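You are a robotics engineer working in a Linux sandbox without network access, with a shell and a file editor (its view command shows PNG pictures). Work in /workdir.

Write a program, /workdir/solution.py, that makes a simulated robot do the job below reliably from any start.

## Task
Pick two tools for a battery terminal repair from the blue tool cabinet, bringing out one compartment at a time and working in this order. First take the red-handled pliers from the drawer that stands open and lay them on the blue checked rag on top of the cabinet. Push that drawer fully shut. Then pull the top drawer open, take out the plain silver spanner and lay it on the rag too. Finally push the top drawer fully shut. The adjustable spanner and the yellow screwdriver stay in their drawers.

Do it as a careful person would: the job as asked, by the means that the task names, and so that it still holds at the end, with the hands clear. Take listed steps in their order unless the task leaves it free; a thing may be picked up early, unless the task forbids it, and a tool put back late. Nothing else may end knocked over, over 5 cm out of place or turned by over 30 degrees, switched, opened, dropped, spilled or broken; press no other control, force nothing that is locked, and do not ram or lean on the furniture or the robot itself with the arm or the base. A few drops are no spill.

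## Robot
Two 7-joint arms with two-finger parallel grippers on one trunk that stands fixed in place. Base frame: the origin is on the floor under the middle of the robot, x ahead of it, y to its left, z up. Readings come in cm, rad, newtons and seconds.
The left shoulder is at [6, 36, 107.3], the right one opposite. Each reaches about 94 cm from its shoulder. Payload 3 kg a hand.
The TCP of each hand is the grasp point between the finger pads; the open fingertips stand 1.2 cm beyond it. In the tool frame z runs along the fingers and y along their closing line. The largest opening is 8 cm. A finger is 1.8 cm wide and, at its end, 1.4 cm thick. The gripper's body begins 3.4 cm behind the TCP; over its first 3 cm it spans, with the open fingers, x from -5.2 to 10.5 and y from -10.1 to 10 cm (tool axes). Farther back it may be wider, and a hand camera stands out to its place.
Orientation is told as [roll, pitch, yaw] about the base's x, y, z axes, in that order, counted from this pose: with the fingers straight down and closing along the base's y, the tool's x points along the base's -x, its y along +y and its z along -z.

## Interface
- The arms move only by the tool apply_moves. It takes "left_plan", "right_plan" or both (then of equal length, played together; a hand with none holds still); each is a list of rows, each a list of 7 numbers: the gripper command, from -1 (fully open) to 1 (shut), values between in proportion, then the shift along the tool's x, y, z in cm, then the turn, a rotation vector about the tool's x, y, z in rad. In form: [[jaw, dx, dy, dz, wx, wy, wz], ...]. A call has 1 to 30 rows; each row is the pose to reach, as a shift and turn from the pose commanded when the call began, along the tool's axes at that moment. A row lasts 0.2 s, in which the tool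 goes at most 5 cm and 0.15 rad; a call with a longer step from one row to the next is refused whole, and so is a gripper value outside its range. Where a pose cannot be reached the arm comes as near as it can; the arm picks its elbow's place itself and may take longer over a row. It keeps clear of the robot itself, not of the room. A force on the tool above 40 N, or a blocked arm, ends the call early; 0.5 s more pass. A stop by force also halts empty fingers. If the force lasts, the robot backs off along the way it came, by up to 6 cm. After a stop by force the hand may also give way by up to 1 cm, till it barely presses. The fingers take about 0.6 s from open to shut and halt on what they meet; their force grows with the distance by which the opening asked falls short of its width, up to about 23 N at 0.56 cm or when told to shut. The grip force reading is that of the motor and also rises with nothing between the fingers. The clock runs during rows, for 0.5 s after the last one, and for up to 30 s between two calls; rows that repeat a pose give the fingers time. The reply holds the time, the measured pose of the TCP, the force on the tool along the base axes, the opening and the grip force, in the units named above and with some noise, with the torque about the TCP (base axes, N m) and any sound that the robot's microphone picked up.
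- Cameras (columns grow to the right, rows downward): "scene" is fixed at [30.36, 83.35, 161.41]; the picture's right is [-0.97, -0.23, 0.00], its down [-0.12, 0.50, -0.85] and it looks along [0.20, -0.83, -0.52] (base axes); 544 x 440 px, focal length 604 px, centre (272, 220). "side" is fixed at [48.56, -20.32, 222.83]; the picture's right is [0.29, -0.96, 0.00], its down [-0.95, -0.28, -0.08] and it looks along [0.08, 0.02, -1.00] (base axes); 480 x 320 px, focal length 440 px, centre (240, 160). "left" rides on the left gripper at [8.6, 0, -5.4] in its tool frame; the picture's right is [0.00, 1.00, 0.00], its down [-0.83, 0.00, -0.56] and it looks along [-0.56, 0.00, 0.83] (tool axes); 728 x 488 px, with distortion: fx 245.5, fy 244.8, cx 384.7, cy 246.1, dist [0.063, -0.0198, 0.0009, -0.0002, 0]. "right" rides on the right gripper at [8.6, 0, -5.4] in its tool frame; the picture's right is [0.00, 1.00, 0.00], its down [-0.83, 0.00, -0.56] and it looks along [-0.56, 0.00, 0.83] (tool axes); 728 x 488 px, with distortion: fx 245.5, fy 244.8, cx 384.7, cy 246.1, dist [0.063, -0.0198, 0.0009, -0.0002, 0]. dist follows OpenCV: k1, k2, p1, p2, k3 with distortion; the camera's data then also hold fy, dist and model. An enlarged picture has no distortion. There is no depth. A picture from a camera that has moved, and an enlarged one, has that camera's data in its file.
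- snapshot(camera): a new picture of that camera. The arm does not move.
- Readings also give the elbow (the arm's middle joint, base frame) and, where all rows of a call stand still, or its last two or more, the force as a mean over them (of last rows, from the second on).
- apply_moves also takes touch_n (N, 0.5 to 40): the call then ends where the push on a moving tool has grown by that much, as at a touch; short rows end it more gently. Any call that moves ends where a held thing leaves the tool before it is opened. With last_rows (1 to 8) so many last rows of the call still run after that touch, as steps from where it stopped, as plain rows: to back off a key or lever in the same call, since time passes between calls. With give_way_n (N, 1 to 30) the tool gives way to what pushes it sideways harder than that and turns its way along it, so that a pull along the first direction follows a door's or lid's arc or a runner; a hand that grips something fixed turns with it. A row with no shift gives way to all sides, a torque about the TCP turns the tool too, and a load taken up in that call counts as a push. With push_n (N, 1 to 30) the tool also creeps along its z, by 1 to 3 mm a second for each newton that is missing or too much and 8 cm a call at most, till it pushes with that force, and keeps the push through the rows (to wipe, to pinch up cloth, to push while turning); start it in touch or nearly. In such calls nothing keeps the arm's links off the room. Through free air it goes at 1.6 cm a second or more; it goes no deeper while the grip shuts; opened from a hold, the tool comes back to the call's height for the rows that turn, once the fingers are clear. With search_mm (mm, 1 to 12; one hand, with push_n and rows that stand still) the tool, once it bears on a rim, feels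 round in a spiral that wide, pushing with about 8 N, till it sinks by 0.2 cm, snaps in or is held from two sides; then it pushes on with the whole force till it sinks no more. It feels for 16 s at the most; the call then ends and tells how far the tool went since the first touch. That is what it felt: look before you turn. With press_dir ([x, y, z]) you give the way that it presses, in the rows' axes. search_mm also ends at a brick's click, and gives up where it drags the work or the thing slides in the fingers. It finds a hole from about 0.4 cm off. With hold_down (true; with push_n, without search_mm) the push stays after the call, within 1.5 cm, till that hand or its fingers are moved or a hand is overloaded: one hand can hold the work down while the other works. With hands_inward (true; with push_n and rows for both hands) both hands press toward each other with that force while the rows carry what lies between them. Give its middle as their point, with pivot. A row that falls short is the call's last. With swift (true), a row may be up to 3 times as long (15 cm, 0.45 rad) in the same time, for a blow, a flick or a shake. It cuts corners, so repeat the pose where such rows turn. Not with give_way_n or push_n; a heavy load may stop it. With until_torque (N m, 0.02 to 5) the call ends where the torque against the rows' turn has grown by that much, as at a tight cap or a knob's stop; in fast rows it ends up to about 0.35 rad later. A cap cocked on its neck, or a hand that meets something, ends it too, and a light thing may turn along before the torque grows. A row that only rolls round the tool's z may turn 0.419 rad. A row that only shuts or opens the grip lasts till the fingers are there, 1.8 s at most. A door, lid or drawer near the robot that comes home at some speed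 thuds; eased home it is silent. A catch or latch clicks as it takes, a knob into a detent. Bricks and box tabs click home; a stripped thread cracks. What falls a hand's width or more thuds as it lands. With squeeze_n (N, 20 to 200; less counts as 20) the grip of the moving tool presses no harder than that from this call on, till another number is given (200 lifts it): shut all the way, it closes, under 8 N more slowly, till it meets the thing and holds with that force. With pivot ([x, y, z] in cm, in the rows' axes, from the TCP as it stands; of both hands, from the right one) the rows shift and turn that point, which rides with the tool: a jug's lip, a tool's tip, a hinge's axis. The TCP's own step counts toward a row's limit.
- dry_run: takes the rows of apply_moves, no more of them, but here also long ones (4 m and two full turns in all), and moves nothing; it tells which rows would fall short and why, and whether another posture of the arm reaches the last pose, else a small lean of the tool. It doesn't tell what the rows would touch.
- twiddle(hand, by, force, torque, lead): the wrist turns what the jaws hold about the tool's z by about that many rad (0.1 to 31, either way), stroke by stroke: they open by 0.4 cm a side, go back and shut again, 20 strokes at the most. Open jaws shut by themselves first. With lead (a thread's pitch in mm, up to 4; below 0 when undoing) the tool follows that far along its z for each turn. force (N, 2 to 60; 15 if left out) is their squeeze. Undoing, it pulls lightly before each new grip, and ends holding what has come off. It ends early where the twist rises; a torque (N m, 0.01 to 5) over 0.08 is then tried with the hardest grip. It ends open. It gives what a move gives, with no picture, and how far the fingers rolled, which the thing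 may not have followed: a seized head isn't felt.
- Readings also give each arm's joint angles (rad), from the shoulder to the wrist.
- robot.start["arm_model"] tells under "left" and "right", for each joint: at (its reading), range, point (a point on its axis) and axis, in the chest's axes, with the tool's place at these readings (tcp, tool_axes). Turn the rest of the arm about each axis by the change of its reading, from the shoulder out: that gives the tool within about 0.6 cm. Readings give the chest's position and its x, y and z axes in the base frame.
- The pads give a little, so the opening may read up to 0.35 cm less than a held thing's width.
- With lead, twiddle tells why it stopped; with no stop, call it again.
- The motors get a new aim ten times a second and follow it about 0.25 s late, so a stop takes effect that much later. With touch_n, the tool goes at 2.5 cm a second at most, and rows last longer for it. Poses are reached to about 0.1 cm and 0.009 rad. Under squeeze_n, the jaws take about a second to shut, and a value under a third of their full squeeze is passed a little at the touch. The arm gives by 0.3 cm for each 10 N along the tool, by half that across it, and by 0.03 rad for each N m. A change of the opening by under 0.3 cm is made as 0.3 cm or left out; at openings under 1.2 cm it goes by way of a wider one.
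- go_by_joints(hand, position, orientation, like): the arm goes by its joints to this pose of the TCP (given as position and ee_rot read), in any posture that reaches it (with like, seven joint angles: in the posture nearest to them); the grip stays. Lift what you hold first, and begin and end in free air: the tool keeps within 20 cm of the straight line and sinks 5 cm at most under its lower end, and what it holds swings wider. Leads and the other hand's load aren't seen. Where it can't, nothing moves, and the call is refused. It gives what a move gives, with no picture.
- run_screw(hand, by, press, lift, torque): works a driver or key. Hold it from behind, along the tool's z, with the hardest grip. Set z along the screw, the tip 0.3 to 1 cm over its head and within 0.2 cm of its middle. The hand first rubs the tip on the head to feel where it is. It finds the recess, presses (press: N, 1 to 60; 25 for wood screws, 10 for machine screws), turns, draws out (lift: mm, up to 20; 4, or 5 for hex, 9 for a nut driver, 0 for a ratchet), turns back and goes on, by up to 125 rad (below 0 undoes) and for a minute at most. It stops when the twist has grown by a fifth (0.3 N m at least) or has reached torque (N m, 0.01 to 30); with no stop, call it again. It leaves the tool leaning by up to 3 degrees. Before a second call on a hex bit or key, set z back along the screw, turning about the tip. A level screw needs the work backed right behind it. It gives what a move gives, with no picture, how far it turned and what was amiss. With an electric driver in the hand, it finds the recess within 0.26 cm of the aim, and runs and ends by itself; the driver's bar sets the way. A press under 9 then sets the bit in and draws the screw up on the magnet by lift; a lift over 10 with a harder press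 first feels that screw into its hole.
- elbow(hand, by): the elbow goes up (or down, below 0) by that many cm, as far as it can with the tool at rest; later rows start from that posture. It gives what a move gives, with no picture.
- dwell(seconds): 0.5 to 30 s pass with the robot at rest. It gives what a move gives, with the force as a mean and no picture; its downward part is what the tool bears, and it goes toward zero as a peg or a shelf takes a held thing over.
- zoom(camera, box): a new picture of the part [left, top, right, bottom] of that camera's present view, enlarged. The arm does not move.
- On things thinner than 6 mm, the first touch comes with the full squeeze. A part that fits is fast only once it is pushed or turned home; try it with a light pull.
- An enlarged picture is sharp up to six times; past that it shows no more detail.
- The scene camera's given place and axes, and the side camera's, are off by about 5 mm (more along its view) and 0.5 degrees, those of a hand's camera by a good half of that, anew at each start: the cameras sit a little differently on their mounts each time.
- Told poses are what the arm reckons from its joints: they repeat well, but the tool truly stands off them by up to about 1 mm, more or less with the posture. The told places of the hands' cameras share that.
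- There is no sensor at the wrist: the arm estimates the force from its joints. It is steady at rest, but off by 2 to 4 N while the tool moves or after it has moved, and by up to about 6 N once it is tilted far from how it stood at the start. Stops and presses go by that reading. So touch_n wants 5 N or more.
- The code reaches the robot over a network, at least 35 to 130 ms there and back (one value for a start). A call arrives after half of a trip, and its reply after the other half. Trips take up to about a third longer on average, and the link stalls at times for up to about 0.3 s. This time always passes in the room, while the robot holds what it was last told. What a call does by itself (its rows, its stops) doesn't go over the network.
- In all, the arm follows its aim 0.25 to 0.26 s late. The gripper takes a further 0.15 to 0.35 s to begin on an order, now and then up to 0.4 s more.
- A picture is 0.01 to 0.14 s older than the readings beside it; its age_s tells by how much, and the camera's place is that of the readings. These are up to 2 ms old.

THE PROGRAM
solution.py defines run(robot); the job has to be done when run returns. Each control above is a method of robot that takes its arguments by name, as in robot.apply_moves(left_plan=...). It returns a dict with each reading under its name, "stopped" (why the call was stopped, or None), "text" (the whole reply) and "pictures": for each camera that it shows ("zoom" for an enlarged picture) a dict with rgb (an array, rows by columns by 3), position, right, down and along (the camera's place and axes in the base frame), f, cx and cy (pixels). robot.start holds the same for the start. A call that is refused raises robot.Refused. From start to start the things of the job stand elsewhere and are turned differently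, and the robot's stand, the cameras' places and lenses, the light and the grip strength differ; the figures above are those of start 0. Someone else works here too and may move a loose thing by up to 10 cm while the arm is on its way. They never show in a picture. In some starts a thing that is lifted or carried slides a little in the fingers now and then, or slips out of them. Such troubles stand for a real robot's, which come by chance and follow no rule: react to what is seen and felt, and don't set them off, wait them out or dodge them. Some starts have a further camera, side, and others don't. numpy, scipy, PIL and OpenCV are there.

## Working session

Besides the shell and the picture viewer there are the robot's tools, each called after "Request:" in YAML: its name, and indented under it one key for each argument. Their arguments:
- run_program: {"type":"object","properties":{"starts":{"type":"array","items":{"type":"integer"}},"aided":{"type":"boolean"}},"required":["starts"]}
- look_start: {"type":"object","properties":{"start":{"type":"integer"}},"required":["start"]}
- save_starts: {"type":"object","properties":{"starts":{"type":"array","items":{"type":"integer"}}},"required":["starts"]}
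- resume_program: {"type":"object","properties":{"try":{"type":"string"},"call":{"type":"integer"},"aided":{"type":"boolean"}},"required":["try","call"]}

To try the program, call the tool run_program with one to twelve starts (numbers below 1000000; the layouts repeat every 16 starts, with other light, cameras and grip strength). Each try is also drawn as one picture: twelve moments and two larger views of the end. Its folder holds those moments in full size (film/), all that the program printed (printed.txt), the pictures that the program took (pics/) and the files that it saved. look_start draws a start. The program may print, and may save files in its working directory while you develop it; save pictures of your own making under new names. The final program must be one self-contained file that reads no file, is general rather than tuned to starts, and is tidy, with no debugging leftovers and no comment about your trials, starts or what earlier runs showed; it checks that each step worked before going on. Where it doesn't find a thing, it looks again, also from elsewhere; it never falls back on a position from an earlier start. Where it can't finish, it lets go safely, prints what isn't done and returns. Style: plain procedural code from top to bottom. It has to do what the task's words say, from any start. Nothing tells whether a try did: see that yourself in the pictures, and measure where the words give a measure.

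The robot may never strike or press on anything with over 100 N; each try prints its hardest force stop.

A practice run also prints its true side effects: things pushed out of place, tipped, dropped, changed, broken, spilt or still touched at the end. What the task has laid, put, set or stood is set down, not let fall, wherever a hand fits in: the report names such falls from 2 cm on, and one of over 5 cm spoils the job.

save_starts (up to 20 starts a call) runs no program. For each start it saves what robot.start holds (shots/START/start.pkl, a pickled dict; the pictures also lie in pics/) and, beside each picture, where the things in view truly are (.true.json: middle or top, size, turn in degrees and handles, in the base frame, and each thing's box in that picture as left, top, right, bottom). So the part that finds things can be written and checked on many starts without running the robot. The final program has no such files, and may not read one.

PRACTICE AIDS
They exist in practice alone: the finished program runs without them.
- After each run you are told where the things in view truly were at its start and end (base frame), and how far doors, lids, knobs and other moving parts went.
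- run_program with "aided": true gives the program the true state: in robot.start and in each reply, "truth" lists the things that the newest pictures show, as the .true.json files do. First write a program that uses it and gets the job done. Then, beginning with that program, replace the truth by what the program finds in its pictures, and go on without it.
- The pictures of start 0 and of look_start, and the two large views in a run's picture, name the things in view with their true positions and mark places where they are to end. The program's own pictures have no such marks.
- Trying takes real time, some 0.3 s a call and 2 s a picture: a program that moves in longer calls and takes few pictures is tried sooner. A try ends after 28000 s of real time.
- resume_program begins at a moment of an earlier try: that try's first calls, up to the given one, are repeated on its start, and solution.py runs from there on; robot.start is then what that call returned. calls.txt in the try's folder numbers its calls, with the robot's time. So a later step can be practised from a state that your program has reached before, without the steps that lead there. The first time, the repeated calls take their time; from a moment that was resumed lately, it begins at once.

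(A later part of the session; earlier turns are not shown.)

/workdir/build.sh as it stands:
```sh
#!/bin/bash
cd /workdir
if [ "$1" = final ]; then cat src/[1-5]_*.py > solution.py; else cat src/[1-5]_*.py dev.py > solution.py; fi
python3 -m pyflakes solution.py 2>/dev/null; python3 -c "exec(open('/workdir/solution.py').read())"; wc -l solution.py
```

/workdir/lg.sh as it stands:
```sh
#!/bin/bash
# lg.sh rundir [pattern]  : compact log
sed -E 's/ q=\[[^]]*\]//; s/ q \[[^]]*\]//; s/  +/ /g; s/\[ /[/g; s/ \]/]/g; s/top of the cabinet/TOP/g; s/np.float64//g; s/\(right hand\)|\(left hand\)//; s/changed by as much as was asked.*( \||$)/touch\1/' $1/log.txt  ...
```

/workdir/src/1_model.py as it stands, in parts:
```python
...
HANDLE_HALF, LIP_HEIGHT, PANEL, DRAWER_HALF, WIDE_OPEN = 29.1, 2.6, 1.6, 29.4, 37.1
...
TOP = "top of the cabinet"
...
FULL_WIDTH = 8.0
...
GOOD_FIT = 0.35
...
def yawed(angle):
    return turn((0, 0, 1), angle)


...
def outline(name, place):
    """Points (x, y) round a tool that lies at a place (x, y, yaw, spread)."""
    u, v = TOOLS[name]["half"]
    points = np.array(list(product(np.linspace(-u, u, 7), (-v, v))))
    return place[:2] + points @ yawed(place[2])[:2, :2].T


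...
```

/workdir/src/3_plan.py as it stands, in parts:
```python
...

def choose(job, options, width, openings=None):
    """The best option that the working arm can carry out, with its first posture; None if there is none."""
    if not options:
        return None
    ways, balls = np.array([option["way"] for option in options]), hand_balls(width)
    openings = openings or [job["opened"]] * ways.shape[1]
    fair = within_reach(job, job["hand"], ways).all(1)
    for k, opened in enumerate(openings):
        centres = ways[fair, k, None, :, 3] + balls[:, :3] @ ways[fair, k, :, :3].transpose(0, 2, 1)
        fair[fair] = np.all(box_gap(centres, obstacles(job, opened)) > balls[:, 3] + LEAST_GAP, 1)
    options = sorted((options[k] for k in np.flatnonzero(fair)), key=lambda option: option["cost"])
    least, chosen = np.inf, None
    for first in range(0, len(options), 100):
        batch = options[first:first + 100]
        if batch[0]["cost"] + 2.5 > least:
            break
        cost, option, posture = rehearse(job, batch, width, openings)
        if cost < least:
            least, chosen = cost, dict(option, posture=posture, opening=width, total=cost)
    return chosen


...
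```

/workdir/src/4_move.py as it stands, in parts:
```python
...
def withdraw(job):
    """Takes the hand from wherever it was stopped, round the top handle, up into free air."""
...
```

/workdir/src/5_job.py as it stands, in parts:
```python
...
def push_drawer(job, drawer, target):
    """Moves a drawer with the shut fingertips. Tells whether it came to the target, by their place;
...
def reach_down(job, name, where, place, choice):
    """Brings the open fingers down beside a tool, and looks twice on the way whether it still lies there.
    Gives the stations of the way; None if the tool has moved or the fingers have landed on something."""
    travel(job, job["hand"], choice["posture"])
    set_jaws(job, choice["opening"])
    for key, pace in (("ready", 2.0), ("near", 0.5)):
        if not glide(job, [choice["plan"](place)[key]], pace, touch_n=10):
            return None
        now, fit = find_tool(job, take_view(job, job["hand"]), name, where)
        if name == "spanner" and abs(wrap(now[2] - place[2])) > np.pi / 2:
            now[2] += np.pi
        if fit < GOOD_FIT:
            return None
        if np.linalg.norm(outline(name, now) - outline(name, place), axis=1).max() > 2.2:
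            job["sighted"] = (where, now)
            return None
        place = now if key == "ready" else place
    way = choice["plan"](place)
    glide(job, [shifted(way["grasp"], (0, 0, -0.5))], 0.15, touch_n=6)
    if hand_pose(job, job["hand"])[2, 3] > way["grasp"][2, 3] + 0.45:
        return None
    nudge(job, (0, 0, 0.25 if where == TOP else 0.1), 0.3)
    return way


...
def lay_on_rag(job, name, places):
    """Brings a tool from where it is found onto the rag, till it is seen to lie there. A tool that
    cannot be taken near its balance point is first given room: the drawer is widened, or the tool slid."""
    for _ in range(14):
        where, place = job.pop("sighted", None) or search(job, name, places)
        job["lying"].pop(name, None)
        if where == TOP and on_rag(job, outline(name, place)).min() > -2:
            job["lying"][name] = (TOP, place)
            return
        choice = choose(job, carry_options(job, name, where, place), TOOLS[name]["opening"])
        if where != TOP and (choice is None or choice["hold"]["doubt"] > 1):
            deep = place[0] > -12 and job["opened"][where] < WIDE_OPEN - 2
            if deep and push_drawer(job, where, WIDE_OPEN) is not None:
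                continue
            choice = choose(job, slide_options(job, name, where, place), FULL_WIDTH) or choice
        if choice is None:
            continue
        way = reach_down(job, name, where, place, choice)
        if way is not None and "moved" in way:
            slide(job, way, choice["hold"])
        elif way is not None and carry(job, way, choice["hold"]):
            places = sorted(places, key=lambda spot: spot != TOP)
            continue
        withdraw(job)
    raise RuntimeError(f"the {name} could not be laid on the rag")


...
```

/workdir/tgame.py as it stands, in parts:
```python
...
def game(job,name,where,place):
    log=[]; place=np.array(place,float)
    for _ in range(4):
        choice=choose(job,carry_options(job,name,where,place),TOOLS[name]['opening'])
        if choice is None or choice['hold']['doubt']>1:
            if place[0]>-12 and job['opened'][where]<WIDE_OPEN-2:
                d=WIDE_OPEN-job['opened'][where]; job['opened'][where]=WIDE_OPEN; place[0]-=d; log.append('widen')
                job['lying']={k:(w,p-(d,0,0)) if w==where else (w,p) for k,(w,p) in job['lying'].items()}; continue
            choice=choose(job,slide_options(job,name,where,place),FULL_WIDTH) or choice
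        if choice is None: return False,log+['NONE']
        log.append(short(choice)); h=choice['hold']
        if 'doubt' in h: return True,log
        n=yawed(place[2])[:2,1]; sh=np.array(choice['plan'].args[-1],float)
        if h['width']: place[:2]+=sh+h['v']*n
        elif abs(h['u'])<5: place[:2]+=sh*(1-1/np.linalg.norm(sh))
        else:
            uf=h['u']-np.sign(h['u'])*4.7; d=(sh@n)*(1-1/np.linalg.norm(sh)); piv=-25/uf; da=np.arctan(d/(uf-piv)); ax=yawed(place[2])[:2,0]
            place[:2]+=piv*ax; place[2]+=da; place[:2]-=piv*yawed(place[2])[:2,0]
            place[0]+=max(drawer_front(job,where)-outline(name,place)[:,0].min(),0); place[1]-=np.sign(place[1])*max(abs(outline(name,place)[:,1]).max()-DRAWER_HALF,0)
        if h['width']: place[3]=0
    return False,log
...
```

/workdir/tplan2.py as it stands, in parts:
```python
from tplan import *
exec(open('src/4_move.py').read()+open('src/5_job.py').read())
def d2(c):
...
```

```bash
cd /workdir && W=250 ./lg.sh runs/007_start4 '#(3[3-8]|17[0-5]) '; for r in 14 15 9; do echo == $r; W=210 ./lg.sh runs/007_start$r 'find_tool (pli|spa)|^(SLI|CAR|WITH|PUSH|OPEN)|plie \[|span \[|u.: ' | sed -E 's/F=.*\|/|/; s/.(width|doubt).: [0-9.]+, //g; s/ at \[.*//; s/\([0-9.]+s\)//' | awk '!/^ #/ || !/t[01]$/ || /snapshot/' | head -60; done
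```

```text
 #33 ap1 t=91 p=[-11.22 0.8 74.38] F=[-0. 1. 0.] w=7.95 
 #34 ap6 t=93 p=[-11.22 0.8 74.38] F=[-0. 1. 0.] w=2.37 
 #35 ap5 t=95 p=[-11.2 0.76 76.68] F=[0. -2. -4.] w=2.37 | plie [-14.92 4.57 76.] y-54 t1
 #36 ap4 t=96 p=[-12.41 0.74 79.03] F=[-1. -1. -2.] w=0.00 STOP row 3 : the held thing left the tool; the commanded pose is now | plie [-15.02 4.17 73.7] y-55 t1
 #37 ap6 t=98 p=[-12.38 0.75 79.03] F=[-0. -1. -2.] w=0.00 
 #38 ap15 t=109 p=[-13.28 0.11 103.9] F=[-0. 1. -2.] w=0.00 {'touch_n': 15} 
 #170 ap1 t=456 p=[-10.22 -13.07 85.34] F=[-1. 0. -0.] w=5.00 
 #171 ap6 t=458 p=[-10.23 -13.08 85.33] F=[-1. 0. -0.] w=1.21 | span [-12.15 -13.64 84.1] y-166 t1
 #172 ap5 t=460 p=[-10.3 -13.14 87.66] F=[-1. -0. -1.] w=1.21 | span [-12.25 -13.64 86.4] y-166 t1
 #173 ap5 t=461 p=[-14.38 -13.15 90.33] F=[-0. -1. -1.] w=0.00 STOP row 5 : the held thing left the tool; the commanded pose is now | span [-15.35 -12.53 84.1] y-165 t1
 #174 ap6 t=463 p=[-14.37 -13.15 90.32] F=[-0. -1. -1.] w=0.00 
 #175 ap10 t=469 p=[-13.24 -12.73 103.94] F=[1. -2. -1.] w=0.00 {'touch_n': 15} 
== 14
 #1 go t=3 p=[-61.45 -28.56 124.4] | plie [-17.23 6.84 73.7] y59 t1; sec=30.00; top=0.00
 find_tool pliers in 1: [-18.01 7.4] y59 s0.00 fit 0.92 
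 choose cost 3.5/6.8 {'u': 4.8, 'v': 0.0, 'facing': 3.14, 'tilt': 0.33, 'spin': 0.0} goal [24.66 0.69 0.05]
 choose cost 4.7/5.7 {'u': 4.8, 'v': -1.95, 'facing': 0.0, 'tilt': 0.0, 'spin': 0.0} goal (3, 3)
 find_tool pliers in 1: [-17.76 7.4] y59 s0.00 fit 0.75 
 find_tool pliers in 1: [-17.76 7.4] y60 s0.00 fit 0.66 
SLIDE []
 #17 ap9 t=42 p=[-10.64 13.51 74.41] | plie [-13.19 9.16 73.7] y53 t2
WITHDRAW []
 find_tool pliers in 1: [-14.03 9.65] y53 s0.00 fit 0.94 
 choose cost 0.0/2.2 {'u': 0.3, 'v': 0.0, 'facing': 0.0, 'tilt': 0.0, 'spin': 0.0} goal [24.66 0.69 0.05]
 find_tool pliers in 1: [-13.78 9.65] y53 s0.00 fit 0.94 
 find_tool pliers in 1: [-13.78 9.65] y53 s0.00 fit 0.93 
CARRY []
 find_tool pliers in TOP: [24.32 0.75] y4 s0.00 fit 0.87 
PUSH_DRAWER [1, 0.0]
OPEN_TOP_DRAWER []
 #74 snapshot {'camera': 'left'} | span [-22.04 -12.3 84.1] y-200 t1
 find_tool spanner in 0: [-21.87 -12.35] y159 s0.00 fit 0.36 
 choose cost 0.6/2.0 {'u': 0.3, 'v': 0.0, 'facing': 3.14, 'tilt': 0.35, 'spin': 3.14} goal [24.63 -8.29 0.05]
 find_tool spanner in 0: [-21.37 -12.6] y159 s0.00 fit 0.81 
 find_tool spanner in 0: [-19.87 -13.1] y-22 s0.00 fit 0.35 
CARRY []
 find_tool pliers in TOP: [24.82 0.5] y3 s0.00 fit 0.87 
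 find_tool spanner in TOP: [25.07 -8.25] y-177 s0.00 fit 0.80 
PUSH_DRAWER [0, 0.0]
 find_tool spanner in TOP: [24.32 -8.5] y-177 s0.00 fit 0.79 
 find_tool pliers in TOP: [24.82 0.5] y4 s0.00 fit 0.87 
 find_tool pliers in TOP: [24.82 0.5] y4 s0.00 fit 0.87 
 find_tool spanner in TOP: [24.32 -8.5] y-177 s0.00 fit 0.79 
== 15
 #1 go t=4 p=[-20.57 59.8 124.4] | plie [-0.61 19.7 73.7] y-30 t1; sec=30.00; top=0.00
 find_tool pliers in 1: [-0.84 20.4] y-30 s0.00 fit 0.43 
PUSH_DRAWER [1, 37.1]
 #9 ap7 t=21 p=[-29.04 4. 81.71] | plie [-5.71 19.71 73.7] y-30 t1; sec=35.07
 #10 ap8 t=23 p=[-31.11 4. 81.7] | plie [-7.71 19.72 73.7] y-30 t1; sec=37.14
 find_tool pliers in 1: [-7.7 20.4] y-30 s0.00 fit 0.71 
 choose cost 3.9/7.3 {'u': 4.8, 'v': 0.0, 'facing': 0.0, 'tilt': 0.33, 'spin': 0.0} goal [22.88 -9.41 0.05]
 choose cost 0.9/2.9 {'u': 0.3, 'v': -0.85, 'facing': 3.14, 'tilt': 0.0, 'spin': 3.14} goal (-6, -6)
 find_tool pliers in 1: [-7.2 20.4] y-30 s0.00 fit 0.88 
 find_tool pliers in 1: [-7.2 20.4] y-30 s0.00 fit 0.78 
SLIDE []
WITHDRAW []
 find_tool pliers in 1: [-14.02 13.65] y-32 s0.00 fit 0.90 
 choose cost 0.3/1.8 {'u': 0.3, 'v': 0.0, 'facing': 0.0, 'tilt': 0.2, 'spin': 3.14} goal [25.18 -9.29 0.05]
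 find_tool pliers in 1: [-14.02 13.65] y-32 s0.00 fit 0.92 
 find_tool pliers in 1: [-14.02 13.65] y-33 s0.00 fit 0.89 
CARRY []
 find_tool pliers in TOP: [25.32 -9.25] y2 s0.00 fit 0.90 
PUSH_DRAWER [1, 0.0]
OPEN_TOP_DRAWER []
 #90 snapshot {'camera': 'right'} | span [-0.6 -22.4 84.1] y151 t1
 find_tool spanner in 0: [-0.67 -22.6] y148 s0.00 fit 0.45 
 choose cost 1.2/6.0 {'u': 2.5, 'v': 0.0, 'facing': 3.14, 'tilt': 0.58, 'spin': 3.14} goal [25.21 -0.31 0.05]
 find_tool spanner in 0: [-0.42 -22.6] y150 s0.00 fit 0.63 
 find_tool spanner in 0: [-0.17 -22.6] y151 s0.00 fit 0.36 
CARRY []
 find_tool pliers in TOP: [25.32 -9.25] y2 s0.00 fit 0.90 
 find_tool spanner in TOP: [25.07 -0.25] y-176 s0.00 fit 0.81 
PUSH_DRAWER [0, 0.0]
 find_tool spanner in TOP: [25.07 -0.25] y-176 s0.00 fit 0.80 
 find_tool pliers in TOP: [25.32 -9.25] y3 s0.00 fit 0.89 
 find_tool pliers in TOP: [25.32 -9.25] y3 s0.00 fit 0.89 
 find_tool spanner in TOP: [25.07 -0.25] y-176 s0.00 fit 0.80 
== 9
 #1 go t=3 p=[-14.92 35.92 121.31] | plie [-17.78 13.43 73.7] y123 t1; sec=30.00; top=0.00
 find_tool pliers in 1: [-18.71 12.9] y122 s0.00 fit 0.92 
 choose cost 4.3/5.8 {'u': -6.5, 'v': 0.0, 'facing': 0.0, 'tilt': 0.18, 'spin': 0.0} goal [25.18 -9.29 0.05]
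 choose cost 5.2/5.8 {'u': -6.5, 'v': -0.5, 'facing': 3.14, 'tilt': 0.0, 'spin': 3.14} goal (3, 0)
 find_tool pliers in 1: [-18.46 12.9] y123 s0.00 fit 0.91 
 find_tool pliers in 1: [-17.96 12.15] y123 s0.00 fit 0.79 
SLIDE []
 #18 ap7 t=45 p=[-11.46 7.67 74.27] | plie [-14.78 13.64 73.7] y126 t0; sec=29.99
WITHDRAW []
 find_tool pliers in 1: [-15.69 13.15] y125 s0.00 fit 0.92 
 choose cost 0.6/2.2 {'u': -1.8, 'v': 0.0, 'facing': 0.0, 'tilt': 0.18, 'spin': 0.0} goal [25.18 -9.29 0.05]
 find_tool pliers in 1: [-15.19 12.9] y125 s0.00 fit 0.93 
 find_tool pliers in 1: [-15.44 13.15] y126 s0.00 fit 0.87 
CARRY []
 find_tool pliers in TOP: [25.82 -9.5] y3 s0.00 fit 0.91 
PUSH_DRAWER [1, 0.0]
OPEN_TOP_DRAWER []
 #81 snapshot {'camera': 'right'} | span [-23.21 -12.09 84.1] y-123 t1
 find_tool spanner in 0: [-23.54 -11.85] y-123 s0.00 fit 0.88 
 choose cost 2.6/6.0 {'u': -4.2, 'v': 0.0, 'facing': 0.0, 'tilt': 0.35, 'spin': 3.14} goal [25.71 -0.31 0.05]
 choose cost 1.9/2.3 {'u': -4.2, 'v': 0.0, 'facing': 0.0, 'tilt': 0.35, 'spin': 3.14} goal (6, 0)
 find_tool spanner in 0: [-23.29 -12.1] y-123 s0.00 fit 0.83 
 find_tool spanner in 0: [-23.29 -12.1] y-123 s0.00 fit 0.83 
SLIDE []
WITHDRAW []
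 find_tool spanner in 0: [-17.56 -11.85] y-123 s0.00 fit 0.92 
 choose cost 1.1/3.2 {'u': -2.0, 'v': 0.0, 'facing': 0.0, 'tilt': 0.2, 'spin': 3.14} goal [23.41 -0.43 0.05]
 find_tool spanner in 0: [-17.31 -12.1] y-123 s0.00 fit 0.90 
 find_tool spanner in 0: [-17.31 -12.1] y-123 s0.00 fit 0.88 
CARRY []
 find_tool pliers in TOP: [25.82 -9.5] y3 s0.00 fit 0.91 
 find_tool spanner in TOP: [23.32 -0.25] y3 s0.00 fit 0.82 
PUSH_DRAWER [0, 0.0]
 find_tool spanner in TOP: [23.57 -0.25] y3 s0.00 fit 0.83 
 find_tool pliers in TOP: [25.82 -9.5] y3 s0.00 fit 0.91 
 find_tool pliers in TOP: [25.82 -9.5] y3 s0.00 fit 0.92 
 find_tool spanner in TOP: [23.57 -0.25] y3 s0.00 fit 0.82 
```

```bash
cd /workdir && python3 - <<'EOF'
def sub(path, old, new):
    s=open(path).read(); assert s.count(old)==1, (path, old, s.count(old)); open(path,'w').write(s.replace(old,new))
p='src/5_job.py'
sub(p,'''    for key, pace in (("ready", 2.0), ("near", 0.5)):''','''    for key, pace, leeway in (("ready", 2.0, (2.2, 2.2)), ("near", 0.5, (4, 1.8))):''')
sub(p,'''        if fit < GOOD_FIT:
            return None
        if np.linalg.norm(outline(name, now) - outline(name, place), axis=1).max() > 2.2:
            job["sighted"] = (where, now)
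            return None
''','''        if np.any(abs((outline(name, now) - outline(name, place)) @ yawed(place[2])[:2, :2]) > leeway):
            job["sighted"] = (where, now) if fit > GOOD_FIT + 0.2 else None
            return None
''')
sub(p,'''            deep = place[0] > -12 and job["opened"][where] < WIDE_OPEN - 2
            if deep and push_drawer(job, where, WIDE_OPEN) is not None:
                continue
''','''            if job["opened"][where] < WIDE_OPEN - 2 and push_drawer(job, where, WIDE_OPEN) is not None:
                continue
''')
sub(p,'''    cannot be taken near its balance point is first given room: the drawer is widened, or the tool slid."""
''','''    cannot be taken near its balance point is first given room: the drawer is widened, or the tool slid.
    The more often it fails, the more the choice of the next way is left to chance."""
    misses = 0
''')
sub(p,'TOOLS[name]["opening"])','TOOLS[name]["opening"], chance=0.4 * misses)')
sub(p,'place), FULL_WIDTH) or choice','place), FULL_WIDTH, chance=0.4 * misses) or choice')
sub(p,'''            continue
        withdraw(job)
''','''            continue
        else:
            misses += 1
        withdraw(job)
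''')
p='src/3_plan.py'
sub(p,'def choose(job, options, width, openings=None):','def choose(job, options, width, openings=None, chance=0):')
sub(p,'''    options = sorted((options[k] for k in np.flatnonzero(fair)), key=lambda option: option["cost"])
''','''    options = [dict(options[k], cost=options[k]["cost"] + chance * job["dice"].random()) for k in np.flatnonzero(fair)]
    options.sort(key=lambda option: option["cost"])
''')
sub('tgame.py',"if place[0]>-12 and job","if job")
EOF
./build.sh
cat > sm.sh <<'EOF'
#!/bin/bash
# sm.sh rundir : summary of the decisions
W=210 ./lg.sh $1 'find_tool (pli|spa)|^(SLI|CAR|WITH|PUSH|OPEN|Done|Stop)|plie \[|span \[|u.: |NONE|REFUSED|STOP.*(left|above|block)' | sed -E '/STOP.*(left|above|block)/!s/F=.*\|/|/; s/.(width|doubt).: [0-9.]+, //g; s/ at \[.*//; s/\([0-9.]+s\)//; s/find_tool //; s/ s0.00//' | awk '!/^ #/ || !/t[012]$/ || /snapshot|#1 |STOP/' | awk '/in TOP/{printf "%s;", $0; next} {print}' | sed -E 's/(pliers|spanner) in TOP: \[[^]]*\] y-?[0-9]+ fit/\1T/g'
EOF
chmod +x sm.sh
```

```text
1241 solution.py
```

Request:
run_program:
  starts: [1,2,3,5,6,7,8,10,11,12,30]
  aided: true

```text
start 1: the program ran to its end; ended at 264 s after 107 calls; force stops 0; side effects: none; picture: runs/008_start1/film.png
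truly, at the start (base frame, cm): pliers middle [64.4, 1.8, 73.7], turned -135.0 degrees; blue checked rag middle [94.2, -17.2, 96.3], its own corners [[81.1, -5.5, 96.3], [82.3, -29.4, 96.3], [106.5, -28.4, 96.3], [105.3, -4.5, 96.3]], 100% lying open; second tool cabinet drawer middle [55.3, -13.0, 75.5], slid to 30.0 (shut 0.0, open 37.5); top tool cabinet drawer middle [85.3, -13.0, 86.3], slid to 0.0 (shut 0.0, open 37.5)
truly, at the end (base frame, cm): pliers middle [91.7, -23.0, 97.1], turned -177.0 degrees; blue checked rag middle [94.2, -17.2, 96.3], its own corners [[81.1, -5.5, 96.3], [82.3, -29.4, 96.3], [106.5, -28.4, 96.3], [105.2, -4.5, 96.3]], 100% lying open; second tool cabinet drawer middle [85.3, -13.0, 75.5], slid to -0.0 (shut 0.0, open 37.5); top tool cabinet drawer middle [85.3, -13.0, 86.3], slid to -0.0 (shut 0.0, open 37.5); spanner middle [92.4, -13.7, 96.8], turned -177.0 degrees
truly, parts that move: second tool cabinet drawer slides from 0 (shut) to 375 (open) mm: 300 at the start, -0 to 300 on the way, -0 at the end; top tool cabinet drawer slides from 0 (shut) to 375 (open) mm: 0 at the start, 0 to 370.6 on the way, -0 at the end; third tool cabinet drawer slides from 0 (shut) to 375 (open) mm: 0 at the start, 0 to 0 on the way, 0 at the end; fourth tool cabinet drawer slides from 0 (shut) to 375 (open) mm: 0 at the start, 0 to 0 on the way, 0 at the end; digital scale tare button slides from 0 (shut) to 2 (open) mm: -0 at the start, -0 to -0 on the way, -0 at the end
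Done: the pliers and the spanner lie on the rag and both drawers are shut.

start 2: the program ran to its end; ended at 279 s after 116 calls; force stops 0; side effects: none; picture: runs/008_start2/film.png
truly, at the start (base frame, cm): pliers middle [46.1, 15.0, 73.7], turned 136.0 degrees; blue checked rag middle [84.2, -12.2, 96.3], its own corners [[71.1, -0.5, 96.3], [72.3, -24.4, 96.3], [96.5, -23.4, 96.3], [95.3, 0.5, 96.3]], 100% lying open; second tool cabinet drawer middle [45.3, -8.0, 75.5], slid to 30.0 (shut 0.0, open 37.5); top tool cabinet drawer middle [75.3, -8.0, 86.3], slid to 0.0 (shut 0.0, open 37.5)
truly, at the end (base frame, cm): pliers middle [83.9, -18.0, 97.1], turned 3.0 degrees; blue checked rag middle [84.2, -12.2, 96.3], its own corners [[71.1, -0.5, 96.3], [72.4, -24.4, 96.3], [96.5, -23.4, 96.3], [95.3, 0.5, 96.3]], 100% lying open; second tool cabinet drawer middle [75.3, -8.0, 75.5], slid to -0.0 (shut 0.0, open 37.5); top tool cabinet drawer middle [75.3, -8.0, 86.3], slid to -0.0 (shut 0.0, open 37.5); spanner middle [85.0, -8.3, 96.8], turned 4.0 degrees
truly, parts that move: second tool cabinet drawer slides from 0 (shut) to 375 (open) mm: 300 at the start, -0 to 300 on the way, -0 at the end; top tool cabinet drawer slides from 0 (shut) to 375 (open) mm: 0 at the start, 0 to 371.5 on the way, -0 at the end; third tool cabinet drawer slides from 0 (shut) to 375 (open) mm: 0 at the start, 0 to 0 on the way, 0 at the end; digital scale tare button slides from 0 (shut) to 2 (open) mm: -0 at the start, -0 to -0 on the way, -0 at the end; fourth tool cabinet drawer slides from 0 (shut) to 375 (open) mm: 0 at the start, 0 to 0 on the way, 0 at the end
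Done: the pliers and the spanner lie on the rag and both drawers are shut.

start 3: the program ran to its end; ended at 684 s after 260 calls; force stops 0; side effects: none; picture: runs/008_start3/film.png
truly, at the start (base frame, cm): pliers middle [64.6, -2.4, 73.7], turned -29.0 degrees; blue checked rag middle [94.2, -12.2, 96.3], its own corners [[81.1, -0.5, 96.3], [82.3, -24.4, 96.3], [106.4, -23.4, 96.3], [105.3, 0.5, 96.3]], 100% lying open; second tool cabinet drawer middle [55.3, -8.0, 75.5], slid to 30.0 (shut 0.0, open 37.5); top tool cabinet drawer middle [85.3, -8.0, 86.3], slid to 0.0 (shut 0.0, open 37.5)
truly, at the end (base frame, cm): pliers middle [92.2, -16.4, 97.1], turned -177.0 degrees; blue checked rag middle [94.2, -12.2, 96.3], its own corners [[81.1, -0.5, 96.3], [82.4, -24.4, 96.3], [106.4, -23.4, 96.3], [105.3, 0.5, 96.3]], 100% lying open; second tool cabinet drawer middle [85.3, -8.0, 75.5], slid to -0.0 (shut 0.0, open 37.5); top tool cabinet drawer middle [85.3, -8.0, 86.3], slid to -0.0 (shut 0.0, open 37.5); spanner middle [91.8, -8.6, 96.8], turned -177.0 degrees
truly, parts that move: second tool cabinet drawer slides from 0 (shut) to 375 (open) mm: 300 at the start, -0 to 368.5 on the way, -0 at the end; top tool cabinet drawer slides from 0 (shut) to 375 (open) mm: 0 at the start, 0 to 370.5 on the way, -0 at the end; third tool cabinet drawer slides from 0 (shut) to 375 (open) mm: 0 at the start, 0 to 0 on the way, 0 at the end; fourth tool cabinet drawer slides from 0 (shut) to 375 (open) mm: 0 at the start, 0 to 0 on the way, 0 at the end; digital scale tare button slides from 0 (shut) to 2 (open) mm: -0 at the start, -0 to -0 on the way, -0 at the end
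Done: the pliers and the spanner lie on the rag and both drawers are shut.

start 5: the program ran to its end; ended at 335 s after 135 calls; force stops 0; side effects: none; picture: runs/008_start5/film.png
truly, at the start (base frame, cm): pliers middle [67.5, -5.6, 73.7], turned -73.0 degrees; blue checked rag middle [94.2, -17.2, 96.3], its own corners [[81.1, -5.5, 96.3], [82.3, -29.4, 96.3], [106.4, -28.4, 96.3], [105.3, -4.5, 96.3]], 100% lying open; second tool cabinet drawer middle [55.3, -13.0, 75.5], slid to 30.0 (shut 0.0, open 37.5); top tool cabinet drawer middle [85.3, -13.0, 86.3], slid to 0.0 (shut 0.0, open 37.5)
truly, at the end (base frame, cm): pliers middle [94.3, -22.8, 97.1], turned 3.0 degrees; blue checked rag middle [94.2, -17.2, 96.3], its own corners [[81.1, -5.5, 96.3], [82.3, -29.4, 96.3], [106.4, -28.4, 96.3], [105.3, -4.5, 96.3]], 100% lying open; second tool cabinet drawer middle [85.3, -13.0, 75.5], slid to -0.0 (shut 0.0, open 37.5); top tool cabinet drawer middle [85.3, -13.0, 86.3], slid to -0.0 (shut 0.0, open 37.5); spanner middle [92.2, -13.5, 96.8], turned 4.0 degrees
truly, parts that move: second tool cabinet drawer slides from 0 (shut) to 375 (open) mm: 300 at the start, -0 to 369.4 on the way, -0 at the end; top tool cabinet drawer slides from 0 (shut) to 375 (open) mm: 0 at the start, 0 to 371.7 on the way, -0 at the end; third tool cabinet drawer slides from 0 (shut) to 375 (open) mm: 0 at the start, 0 to 0 on the way, 0 at the end; fourth tool cabinet drawer slides from 0 (shut) to 375 (open) mm: 0 at the start, 0 to 0 on the way, 0 at the end; digital scale tare button slides from 0 (shut) to 2 (open) mm: -0 at the start, -0 to -0 on the way, -0 at the end
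Done: the pliers and the spanner lie on the rag and both drawers are shut.

start 6: the program ran to its end; ended at 348 s after 138 calls; force stops 0; side effects: none; picture: runs/008_start6/film.png
truly, at the start (base frame, cm): pliers middle [52.8, 4.8, 73.7], turned 42.0 degrees; blue checked rag middle [89.2, -17.2, 96.3], its own corners [[76.1, -5.5, 96.3], [77.3, -29.4, 96.3], [101.5, -28.4, 96.3], [100.3, -4.5, 96.3]], 100% lying open; second tool cabinet drawer middle [50.3, -13.0, 75.5], slid to 30.0 (shut 0.0, open 37.5); top tool cabinet drawer middle [80.3, -13.0, 86.3], slid to 0.0 (shut 0.0, open 37.5)
truly, at the end (base frame, cm): pliers middle [89.5, -21.9, 97.1], turned 3.0 degrees; blue checked rag middle [89.2, -17.2, 96.3], its own corners [[76.1, -5.5, 96.3], [77.4, -29.4, 96.3], [101.5, -28.4, 96.3], [100.3, -4.5, 96.3]], 100% lying open; second tool cabinet drawer middle [80.3, -13.0, 75.5], slid to -0.0 (shut 0.0, open 37.5); top tool cabinet drawer middle [80.3, -13.0, 86.3], slid to -0.0 (shut 0.0, open 37.5); spanner middle [88.5, -13.1, 96.8], turned -176.0 degrees
truly, parts that move: second tool cabinet drawer slides from 0 (shut) to 375 (open) mm: 300 at the start, -0 to 300 on the way, -0 at the end; top tool cabinet drawer slides from 0 (shut) to 375 (open) mm: 0 at the start, 0 to 370.6 on the way, -0 at the end; third tool cabinet drawer slides from 0 (shut) to 375 (open) mm: 0 at the start, 0 to 0 on the way, 0 at the end; fourth tool cabinet drawer slides from 0 (shut) to 375 (open) mm: 0 at the start, 0 to 0 on the way, 0 at the end; digital scale tare button slides from 0 (shut) to 2 (open) mm: -0 at the start, -0 to -0 on the way, -0 at the end
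Done: the pliers and the spanner lie on the rag and both drawers are shut.

start 7: the program ran to its end; ended at 323 s after 130 calls; force stops 0; side effects: none; picture: runs/008_start7/film.png
truly, at the start (base frame, cm): pliers middle [69.7, 3.1, 73.7], turned -48.0 degrees; blue checked rag middle [94.2, -12.2, 96.3], its own corners [[81.1, -0.5, 96.3], [82.3, -24.4, 96.3], [106.5, -23.4, 96.3], [105.3, 0.5, 96.3]], 100% lying open; second tool cabinet drawer middle [55.3, -8.0, 75.5], slid to 30.0 (shut 0.0, open 37.5); top tool cabinet drawer middle [85.3, -8.0, 86.3], slid to 0.0 (shut 0.0, open 37.5)
truly, at the end (base frame, cm): pliers middle [94.3, -18.1, 97.1], turned 3.0 degrees; blue checked rag middle [94.2, -12.2, 96.3], its own corners [[81.1, -0.5, 96.3], [82.4, -24.4, 96.3], [106.4, -23.4, 96.3], [105.2, 0.5, 96.3]], 100% lying open; second tool cabinet drawer middle [85.3, -8.0, 75.5], slid to -0.0 (shut 0.0, open 37.5); top tool cabinet drawer middle [85.3, -8.0, 86.3], slid to -0.0 (shut 0.0, open 37.5); spanner middle [91.6, -8.5, 96.8], turned -176.0 degrees
truly, parts that move: second tool cabinet drawer slides from 0 (shut) to 375 (open) mm: 300 at the start, -0 to 372.4 on the way, -0 at the end; top tool cabinet drawer slides from 0 (shut) to 375 (open) mm: 0 at the start, 0 to 370.2 on the way, -0 at the end; digital scale tare button slides from 0 (shut) to 2 (open) mm: -0 at the start, -0 to -0 on the way, -0 at the end; third tool cabinet drawer slides from 0 (shut) to 375 (open) mm: 0 at the start, 0 to 0 on the way, 0 at the end; fourth tool cabinet drawer slides from 0 (shut) to 375 (open) mm: 0 at the start, 0 to 0 on the way, 0 at the end
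Done: the pliers and the spanner lie on the rag and both drawers are shut.

start 8: the program ran to its end; ended at 264 s after 100 calls; force stops 0; side effects: none; picture: runs/008_start8/film.png
truly, at the start (base frame, cm): pliers middle [52.1, 5.8, 73.7], turned -16.0 degrees; blue checked rag middle [84.2, -12.2, 96.3], its own corners [[71.1, -0.5, 96.3], [72.3, -24.4, 96.3], [96.4, -23.4, 96.3], [95.3, 0.5, 96.3]], 100% lying open; second tool cabinet drawer middle [45.3, -8.0, 75.5], slid to 30.0 (shut 0.0, open 37.5); top tool cabinet drawer middle [75.3, -8.0, 86.3], slid to 0.0 (shut 0.0, open 37.5); digital scale tare button middle [75.4, 42.5, 79.9], slid to -0.0 (shut 0.0, open 0.2)
truly, at the end (base frame, cm): pliers middle [82.7, -17.9, 97.1], turned 2.0 degrees; blue checked rag middle [84.2, -12.2, 96.3], its own corners [[71.1, -0.5, 96.3], [72.3, -24.4, 96.3], [96.4, -23.4, 96.3], [95.3, 0.5, 96.3]], 100% lying open; second tool cabinet drawer middle [75.3, -8.0, 75.5], slid to -0.0 (shut 0.0, open 37.5); top tool cabinet drawer middle [75.3, -8.0, 86.3], slid to -0.0 (shut 0.0, open 37.5); spanner middle [84.0, -8.0, 96.8], turned -176.0 degrees
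truly, parts that move: second tool cabinet drawer slides from 0 (shut) to 375 (open) mm: 300 at the start, -0 to 300 on the way, -0 at the end; top tool cabinet drawer slides from 0 (shut) to 375 (open) mm: 0 at the start, 0 to 370.7 on the way, -0 at the end; digital scale tare button slides from 0 (shut) to 2 (open) mm: -0 at the start, -0 to -0 on the way, -0 at the end; third tool cabinet drawer slides from 0 (shut) to 375 (open) mm: 0 at the start, 0 to 0 on the way, 0 at the end; fourth tool cabinet drawer slides from 0 (shut) to 375 (open) mm: 0 at the start, 0 to 0 on the way, 0 at the end
Done: the pliers and the spanner lie on the rag and both drawers are shut.

start 10: the program ran to its end; ended at 260 s after 107 calls; force stops 0; side effects: none; picture: runs/008_start10/film.png
truly, at the start (base frame, cm): pliers middle [57.7, 9.0, 73.7], turned 116.0 degrees; blue checked rag middle [94.2, -12.2, 96.3], its own corners [[81.1, -0.5, 96.3], [82.3, -24.4, 96.3], [106.4, -23.4, 96.3], [105.3, 0.5, 96.3]], 100% lying open; second tool cabinet drawer middle [55.3, -8.0, 75.5], slid to 30.0 (shut 0.0, open 37.5); top tool cabinet drawer middle [85.3, -8.0, 86.3], slid to 0.0 (shut 0.0, open 37.5); adjustable spanner middle [61.1, -21.9, 73.7], turned -88.0 degrees
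truly, at the end (base frame, cm): pliers middle [92.9, -16.7, 97.1], turned -177.0 degrees; blue checked rag middle [94.2, -12.2, 96.3], its own corners [[81.1, -0.5, 96.3], [82.4, -24.4, 96.3], [106.5, -23.3, 96.3], [105.2, 0.5, 96.3]], 100% lying open; second tool cabinet drawer middle [85.3, -8.0, 75.5], slid to -0.0 (shut 0.0, open 37.5); top tool cabinet drawer middle [85.3, -8.0, 86.3], slid to -0.0 (shut 0.0, open 37.5); spanner middle [91.0, -6.9, 96.8], turned -176.0 degrees
truly, parts that move: second tool cabinet drawer slides from 0 (shut) to 375 (open) mm: 300 at the start, -0 to 300 on the way, -0 at the end; top tool cabinet drawer slides from 0 (shut) to 375 (open) mm: 0 at the start, 0 to 371.1 on the way, -0 at the end; third tool cabinet drawer slides from 0 (shut) to 375 (open) mm: 0 at the start, 0 to 0 on the way, 0 at the end; digital scale tare button slides from 0 (shut) to 2 (open) mm: -0 at the start, -0 to -0 on the way, -0 at the end; fourth tool cabinet drawer slides from 0 (shut) to 375 (open) mm: 0 at the start, 0 to 0 on the way, 0 at the end
Done: the pliers and the spanner lie on the rag and both drawers are shut.

start 11: the program ran to its end; ended at 305 s after 115 calls; force stops 0; side effects: none; picture: runs/008_start11/film.png
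truly, at the start (base frame, cm): pliers middle [53.2, 8.1, 73.7], turned 150.0 degrees; blue checked rag middle [84.2, -12.2, 96.3], its own corners [[71.1, -0.5, 96.3], [72.3, -24.4, 96.3], [96.5, -23.4, 96.3], [95.3, 0.5, 96.3]], 100% lying open; second tool cabinet drawer middle [45.3, -8.0, 75.5], slid to 30.0 (shut 0.0, open 37.5); top tool cabinet drawer middle [75.3, -8.0, 86.3], slid to 0.0 (shut 0.0, open 37.5)
truly, at the end (base frame, cm): pliers middle [84.5, -17.8, 97.1], turned 2.0 degrees; blue checked rag middle [84.2, -12.2, 96.3], its own corners [[71.1, -0.5, 96.3], [72.3, -24.4, 96.3], [96.4, -23.4, 96.3], [95.3, 0.5, 96.3]], 100% lying open; second tool cabinet drawer middle [75.3, -8.0, 75.5], slid to -0.0 (shut 0.0, open 37.5); top tool cabinet drawer middle [75.3, -8.0, 86.3], slid to -0.0 (shut 0.0, open 37.5); spanner middle [84.3, -8.1, 96.8], turned -176.0 degrees
truly, parts that move: second tool cabinet drawer slides from 0 (shut) to 375 (open) mm: 300 at the start, -0 to 300 on the way, -0 at the end; top tool cabinet drawer slides from 0 (shut) to 375 (open) mm: 0 at the start, 0 to 370.7 on the way, -0 at the end; third tool cabinet drawer slides from 0 (shut) to 375 (open) mm: 0 at the start, 0 to 0 on the way, 0 at the end; fourth tool cabinet drawer slides from 0 (shut) to 375 (open) mm: 0 at the start, 0 to 0 on the way, 0 at the end; digital scale tare button slides from 0 (shut) to 2 (open) mm: -0 at the start, -0 to -0 on the way, -0 at the end
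Done: the pliers and the spanner lie on the rag and both drawers are shut.

start 12: the program ran to its end; ended at 350 s after 132 calls; force stops 0; side effects: none; picture: runs/008_start12/film.png
truly, at the start (base frame, cm): pliers middle [56.7, -3.5, 73.7], turned 15.0 degrees; blue checked rag middle [84.2, -12.2, 96.3], its own corners [[71.1, -0.5, 96.3], [72.3, -24.4, 96.3], [96.4, -23.4, 96.3], [95.3, 0.5, 96.3]], 100% lying open; second tool cabinet drawer middle [45.3, -8.0, 75.5], slid to 30.0 (shut 0.0, open 37.5); top tool cabinet drawer middle [75.3, -8.0, 86.3], slid to 0.0 (shut 0.0, open 37.5); adjustable spanner middle [51.1, -21.9, 73.7], turned -88.0 degrees
truly, at the end (base frame, cm): pliers middle [84.6, -18.2, 97.1], turned 3.0 degrees; blue checked rag middle [84.2, -12.2, 96.3], its own corners [[71.1, -0.5, 96.3], [72.4, -24.4, 96.3], [96.4, -23.4, 96.3], [95.3, 0.5, 96.3]], 100% lying open; second tool cabinet drawer middle [75.3, -8.0, 75.5], slid to -0.0 (shut 0.0, open 37.5); top tool cabinet drawer middle [75.3, -8.0, 86.3], slid to -0.0 (shut 0.0, open 37.5); spanner middle [84.4, -8.2, 96.8], turned -176.0 degrees
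truly, parts that move: second tool cabinet drawer slides from 0 (shut) to 375 (open) mm: 300 at the start, -0 to 300 on the way, -0 at the end; top tool cabinet drawer slides from 0 (shut) to 375 (open) mm: 0 at the start, 0 to 371.2 on the way, -0 at the end; third tool cabinet drawer slides from 0 (shut) to 375 (open) mm: 0 at the start, 0 to 0 on the way, 0 at the end; fourth tool cabinet drawer slides from 0 (shut) to 375 (open) mm: 0 at the start, 0 to 0 on the way, 0 at the end; digital scale tare button slides from 0 (shut) to 2 (open) mm: -0 at the start, -0 to -0 on the way, -0 at the end
Done: the pliers and the spanner lie on the rag and both drawers are shut.

start 30: the program ran to its end; ended at 609 s after 224 calls; force stops 1, the hardest at 40 N; side effects: none; picture: runs/008_start30/film.png
truly, at the start (base frame, cm): pliers middle [44.6, 36.1, 73.7], turned 104.0 degrees; blue checked rag middle [82.3, 58.0, 96.3], its own corners [[64.8, 57.0, 96.3], [82.5, 41.0, 96.3], [98.8, 58.8, 96.3], [81.1, 74.8, 96.3]], 100% lying open; second tool cabinet drawer middle [51.8, 33.4, 75.5], slid to 30.0 (shut 0.0, open 37.5); top tool cabinet drawer middle [73.0, 54.7, 86.3], slid to 0.0 (shut 0.0, open 37.5)
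truly, at the end (base frame, cm): pliers middle [76.5, 64.4, 97.2], turned -132.0 degrees; blue checked rag middle [82.3, 58.0, 96.3], its own corners [[64.8, 57.0, 96.3], [82.5, 41.0, 96.3], [98.8, 58.8, 96.3], [81.1, 74.8, 96.4]], 100% lying open; second tool cabinet drawer middle [73.0, 54.7, 75.5], slid to -0.0 (shut 0.0, open 37.5); top tool cabinet drawer middle [73.0, 54.7, 86.3], slid to -0.0 (shut 0.0, open 37.5); spanner middle [83.7, 55.9, 96.8], turned -132.0 degrees
truly, parts that move: second tool cabinet drawer slides from 0 (shut) to 375 (open) mm: 300 at the start, -0 to 362.6 on the way, -0 at the end; top tool cabinet drawer slides from 0 (shut) to 375 (open) mm: 0 at the start, 0 to 370.7 on the way, -0 at the end; third tool cabinet drawer slides from 0 (shut) to 375 (open) mm: 0 at the start, 0 to 0 on the way, 0 at the end; fourth tool cabinet drawer slides from 0 (shut) to 375 (open) mm: 0 at the start, 0 to 0 on the way, 0 at the end
Done: the pliers and the spanner lie on the rag and both drawers are shut.
```

```bash
cd /workdir && ./sm.sh runs/008_start3 | cut -c1-190 | head -90
```

```text
 #1 go t=5 p=[-28.56 54.74 124.37] | plie [-4.84 5.58 73.7] y-29 t1; sec=30.00; top=0.00
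 pliers in 1: [-4.79 6.4] y-28 fit 0.87 
 choose cost 1.2/3.2 {'u': -1.8, 'v': 0.0, 'facing': 0.0, 'tilt': 0.58, 'spin': 3.14} goal [25.18 -9.29 0.05]
 pliers in 1: [-4.54 6.4] y-29 fit 0.92 
 pliers in 1: [-4.54 6.4] y-30 fit 0.76 
CARRY []
 #18 ap16 t=51 p=[-12.6 7.38 101.55] F=[-1. -1. 1.] w=0.00 ['heard: thud'] STOP row 16 : the held thing left the tool; the commanded pose is no | plie [-11.34 6.9 73.7] y-16 t1
WITHDRAW []
 pliers in 1: [-11.46 7.65] y-16 fit 0.91 
 choose cost 1.4/3.0 {'u': 0.3, 'v': 0.0, 'facing': 0.0, 'tilt': 0.58, 'spin': 3.14} goal [22.88 -9.41 0.05]
 pliers in 1: [-11.21 7.65] y-17 fit 0.93 
 pliers in 1: [-10.96 7.65] y-17 fit 0.63 
CARRY []
 #37 ap16 t=96 p=[-10.99 7.58 83.71] F=[1. -0. -1.] w=3.21 STOP row 3 : the held thing left the tool; the commanded pose is now | plie [-11.84 5.21 73.7] y-14 t1
WITHDRAW []
 pliers in 1: [-11.92 5.9] y-14 fit 0.92 
 choose cost 1.5/3.1 {'u': 0.3, 'v': 0.0, 'facing': 0.0, 'tilt': 0.58, 'spin': 3.14} goal [22.88 -9.41 0.05]
 pliers in 1: [-11.92 6.15] y-13 fit 0.93 
 pliers in 1: [-11.92 6.15] y-14 fit 0.63 
CARRY []
 #54 ap5 t=146 p=[-11.61 6.11 76.85] F=[-1. -0. 0.] w=0.00 STOP row 5 : the held thing left the tool; the commanded pose is now | plie [-11.74 5.31 73.7] y-16 t1
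WITHDRAW []
 pliers in 1: [-11.68 6.15] y-16 fit 0.90 
 choose cost 1.5/3.1 {'u': 0.3, 'v': 0.0, 'facing': 0.0, 'tilt': 0.58, 'spin': 3.14} goal [22.88 -9.41 0.05]
 pliers in 1: [-11.68 6.15] y-17 fit 0.93 
 pliers in 1: [-11.43 6.15] y-17 fit 0.64 
CARRY []
 #73 ap16 t=204 p=[-11.49 6.14 101.03] F=[1. 3. -2.] w=1.94 ['heard: thud'] STOP row 15 : the held thing left the tool; the commanded pose is no | plie [-11.95 2.01 74.2] y24 t163; sec=30.00
 #74 ap6 t=206 p=[-11.49 6.13 101.02] | plie [-11.76 1.71 73.7] y29 t179
WITHDRAW []
 pliers in 1: [-11.46 1.15] y29 fit 0.93 
 choose cost 5.0/8.4 {'u': -6.5, 'v': 0.0, 'facing': 0.0, 'tilt': 0.2, 'spin': 3.14} goal [22.96 -10.91 0.05]
PUSH_DRAWER [1, 37.1]
 #86 ap7 t=234 p=[-29.11 -3.99 81.72] | plie [-16.66 1.72 73.7] y29 t179; sec=34.89
 #87 ap8 t=236 p=[-31.08 -4. 81.74] | plie [-18.66 1.73 73.7] y29 t179; sec=36.85
 pliers in 1: [-18.19 1.15] y30 fit 0.93 
 choose cost 4.8/6.4 {'u': 4.8, 'v': 0.0, 'facing': 3.14, 'tilt': 0.35, 'spin': 3.14} goal [22.96 -10.91 0.05]
 choose cost 0.9/1.3 {'u': 4.8, 'v': 0.0, 'facing': 0.0, 'tilt': 0.0, 'spin': 0.0} goal (3, 3)
 pliers in 1: [-17.94 1.15] y29 fit 0.77 
 pliers in 1: [-17.94 1.15] y29 fit 0.68 
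SLIDE []
 #100 ap6 t=274 p=[-13.75 3.45 74.23] | plie [-18.66 1.73 73.7] y28 t179
 #102 ap9 t=277 p=[-10.79 6.48 74.34] | plie [-15.65 4.72 73.7] y28 t179
 #103 ap6 t=280 p=[-10.75 6.45 74.4] | plie [-15.55 4.72 73.7] y28 t179
WITHDRAW []
 pliers in 1: [-15.23 3.9] y28 fit 0.93 
 choose cost 1.3/4.4 {'u': 0.3, 'v': 0.0, 'facing': 3.14, 'tilt': 0.47, 'spin': 3.14} goal [22.88 -9.41 0.05]
 pliers in 1: [-15.23 4.15] y28 fit 0.93 
 pliers in 1: [-15.23 3.9] y28 fit 0.78 
CARRY []
 #117 ap6 t=327 p=[-14.94 4.32 74.48] | plie [-15.55 4.82 73.7] y28 t179
 #118 ap5 t=329 p=[-14.93 4.32 76.85] F=[0. -1. -1.] w=3.88 STOP row 5 : the held thing left the tool; the commanded pose is now | plie [-15.55 4.72 73.7] y29 t179
WITHDRAW []
 pliers in 1: [-15.05 4.15] y29 fit 0.93 
 choose cost 1.3/4.4 {'u': 0.3, 'v': 0.0, 'facing': 3.14, 'tilt': 0.47, 'spin': 3.14} goal [22.88 -9.41 0.05]
 pliers in 1: [-15.05 4.15] y29 fit 0.91 
 pliers in 1: [-15.3 3.9] y29 fit 0.81 
CARRY []
 #133 ap5 t=379 p=[-14.81 4.31 76.85] | plie [-15.55 4.72 76.] y29 t179
 #134 ap4 t=380 p=[-16.74 4.27 79.51] | plie [-17.55 4.63 78.7] y29 t179
 #135 ap16 t=384 p=[-16.7 4.21 101.6] F=[-1. 1. 0.] w=3.84 ['heard: thud'] STOP row 16 : the held thing left the tool; the commanded pose is no | plie [-14.46 0.02 75.8] y38 t52
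 #136 ap6 t=385 p=[-16.68 4.22 101.57] | plie [-13.27 -1.29 74.1] y40 t11
WITHDRAW []
 pliers in 1: [-13.74 -0.85] y40 fit 0.78 
 choose cost 1.8/5.2 {'u': 0.3, 'v': 0.0, 'facing': 3.14, 'tilt': 0.47, 'spin': 3.14} goal [22.88 -9.41 0.05]
 pliers in 1: [-13.74 -0.85] y40 fit 0.77 
 pliers in 1: [-13.74 -0.85] y41 fit 0.64 
CARRY []
 #149 ap6 t=422 p=[-13.51 -0.71 74.48] | plie [-13.17 -1.39 74.2] y40 t11
 #150 ap5 t=424 p=[-13.48 -0.67 76.86] | plie [-13.17 -1.39 76.5] y40 t11
 #151 ap4 t=426 p=[-15.47 -0.65 79.45] | plie [-15.17 -1.38 79.1] y40 t11
 #152 ap16 t=429 p=[-15.49 -0.68 101.62] | plie [-15.17 -1.38 101.3] y40 t11
 #153 ap26 t=435 p=[-15.49 -0.7 101.49] | plie [-15.36 0.02 101.2] y-177 t12
 #154 ap28 t=441 p=[22.55 -9.49 101.44] | plie [22.71 -8.71 101.1] y-177 t11
 #156 ap1 t=447 p=[22.58 -9.5 97.94] | plie [22.71 -8.71 97.6] y-177 t11
 pliersT 0.87 ;PUSH_DRAWER [1, 0.0]
OPEN_TOP_DRAWER []
 #191 snapshot {'camera': 'right'} | span [-6.5 -10.41 84.1] y151 t1
 spanner in 0: [-6.35 -10.35] y151 fit 0.73 
 choose cost 1.7/3.5 {'u': 2.5, 'v': 0.0, 'facing': 3.14, 'tilt': 0.58, 'spin': 3.14} goal [22.41 -0.43 0.05]
 spanner in 0: [-6.1 -10.6] y150 fit 0.82 
 spanner in 0: [-6.35 -10.35] y150 fit 0.56 
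CARRY []
 #212 ap9 t=575 p=[-9.42 -9.24 101.53] F=[-1. -0. -1.] w=0.00 ['heard: thud'] STOP row 9 : the held thing left the tool; the commanded pose is now | span [-11.7 -10.09 84.1] y-170 t1
WITHDRAW []
 spanner in 0: [-11.6 -9.85] y-171 fit 0.85 
 choose cost 1.9/5.8 {'u': 2.5, 'v': 0.0, 'facing': 3.14, 'tilt': 0.47, 'spin': 3.14} goal [22.41 -0.43 0.05]
 spanner in 0: [-11.6 -9.85] y-171 fit 0.86 
 spanner in 0: [-10.35 -9.6] y10 fit 0.44 
CARRY []
```

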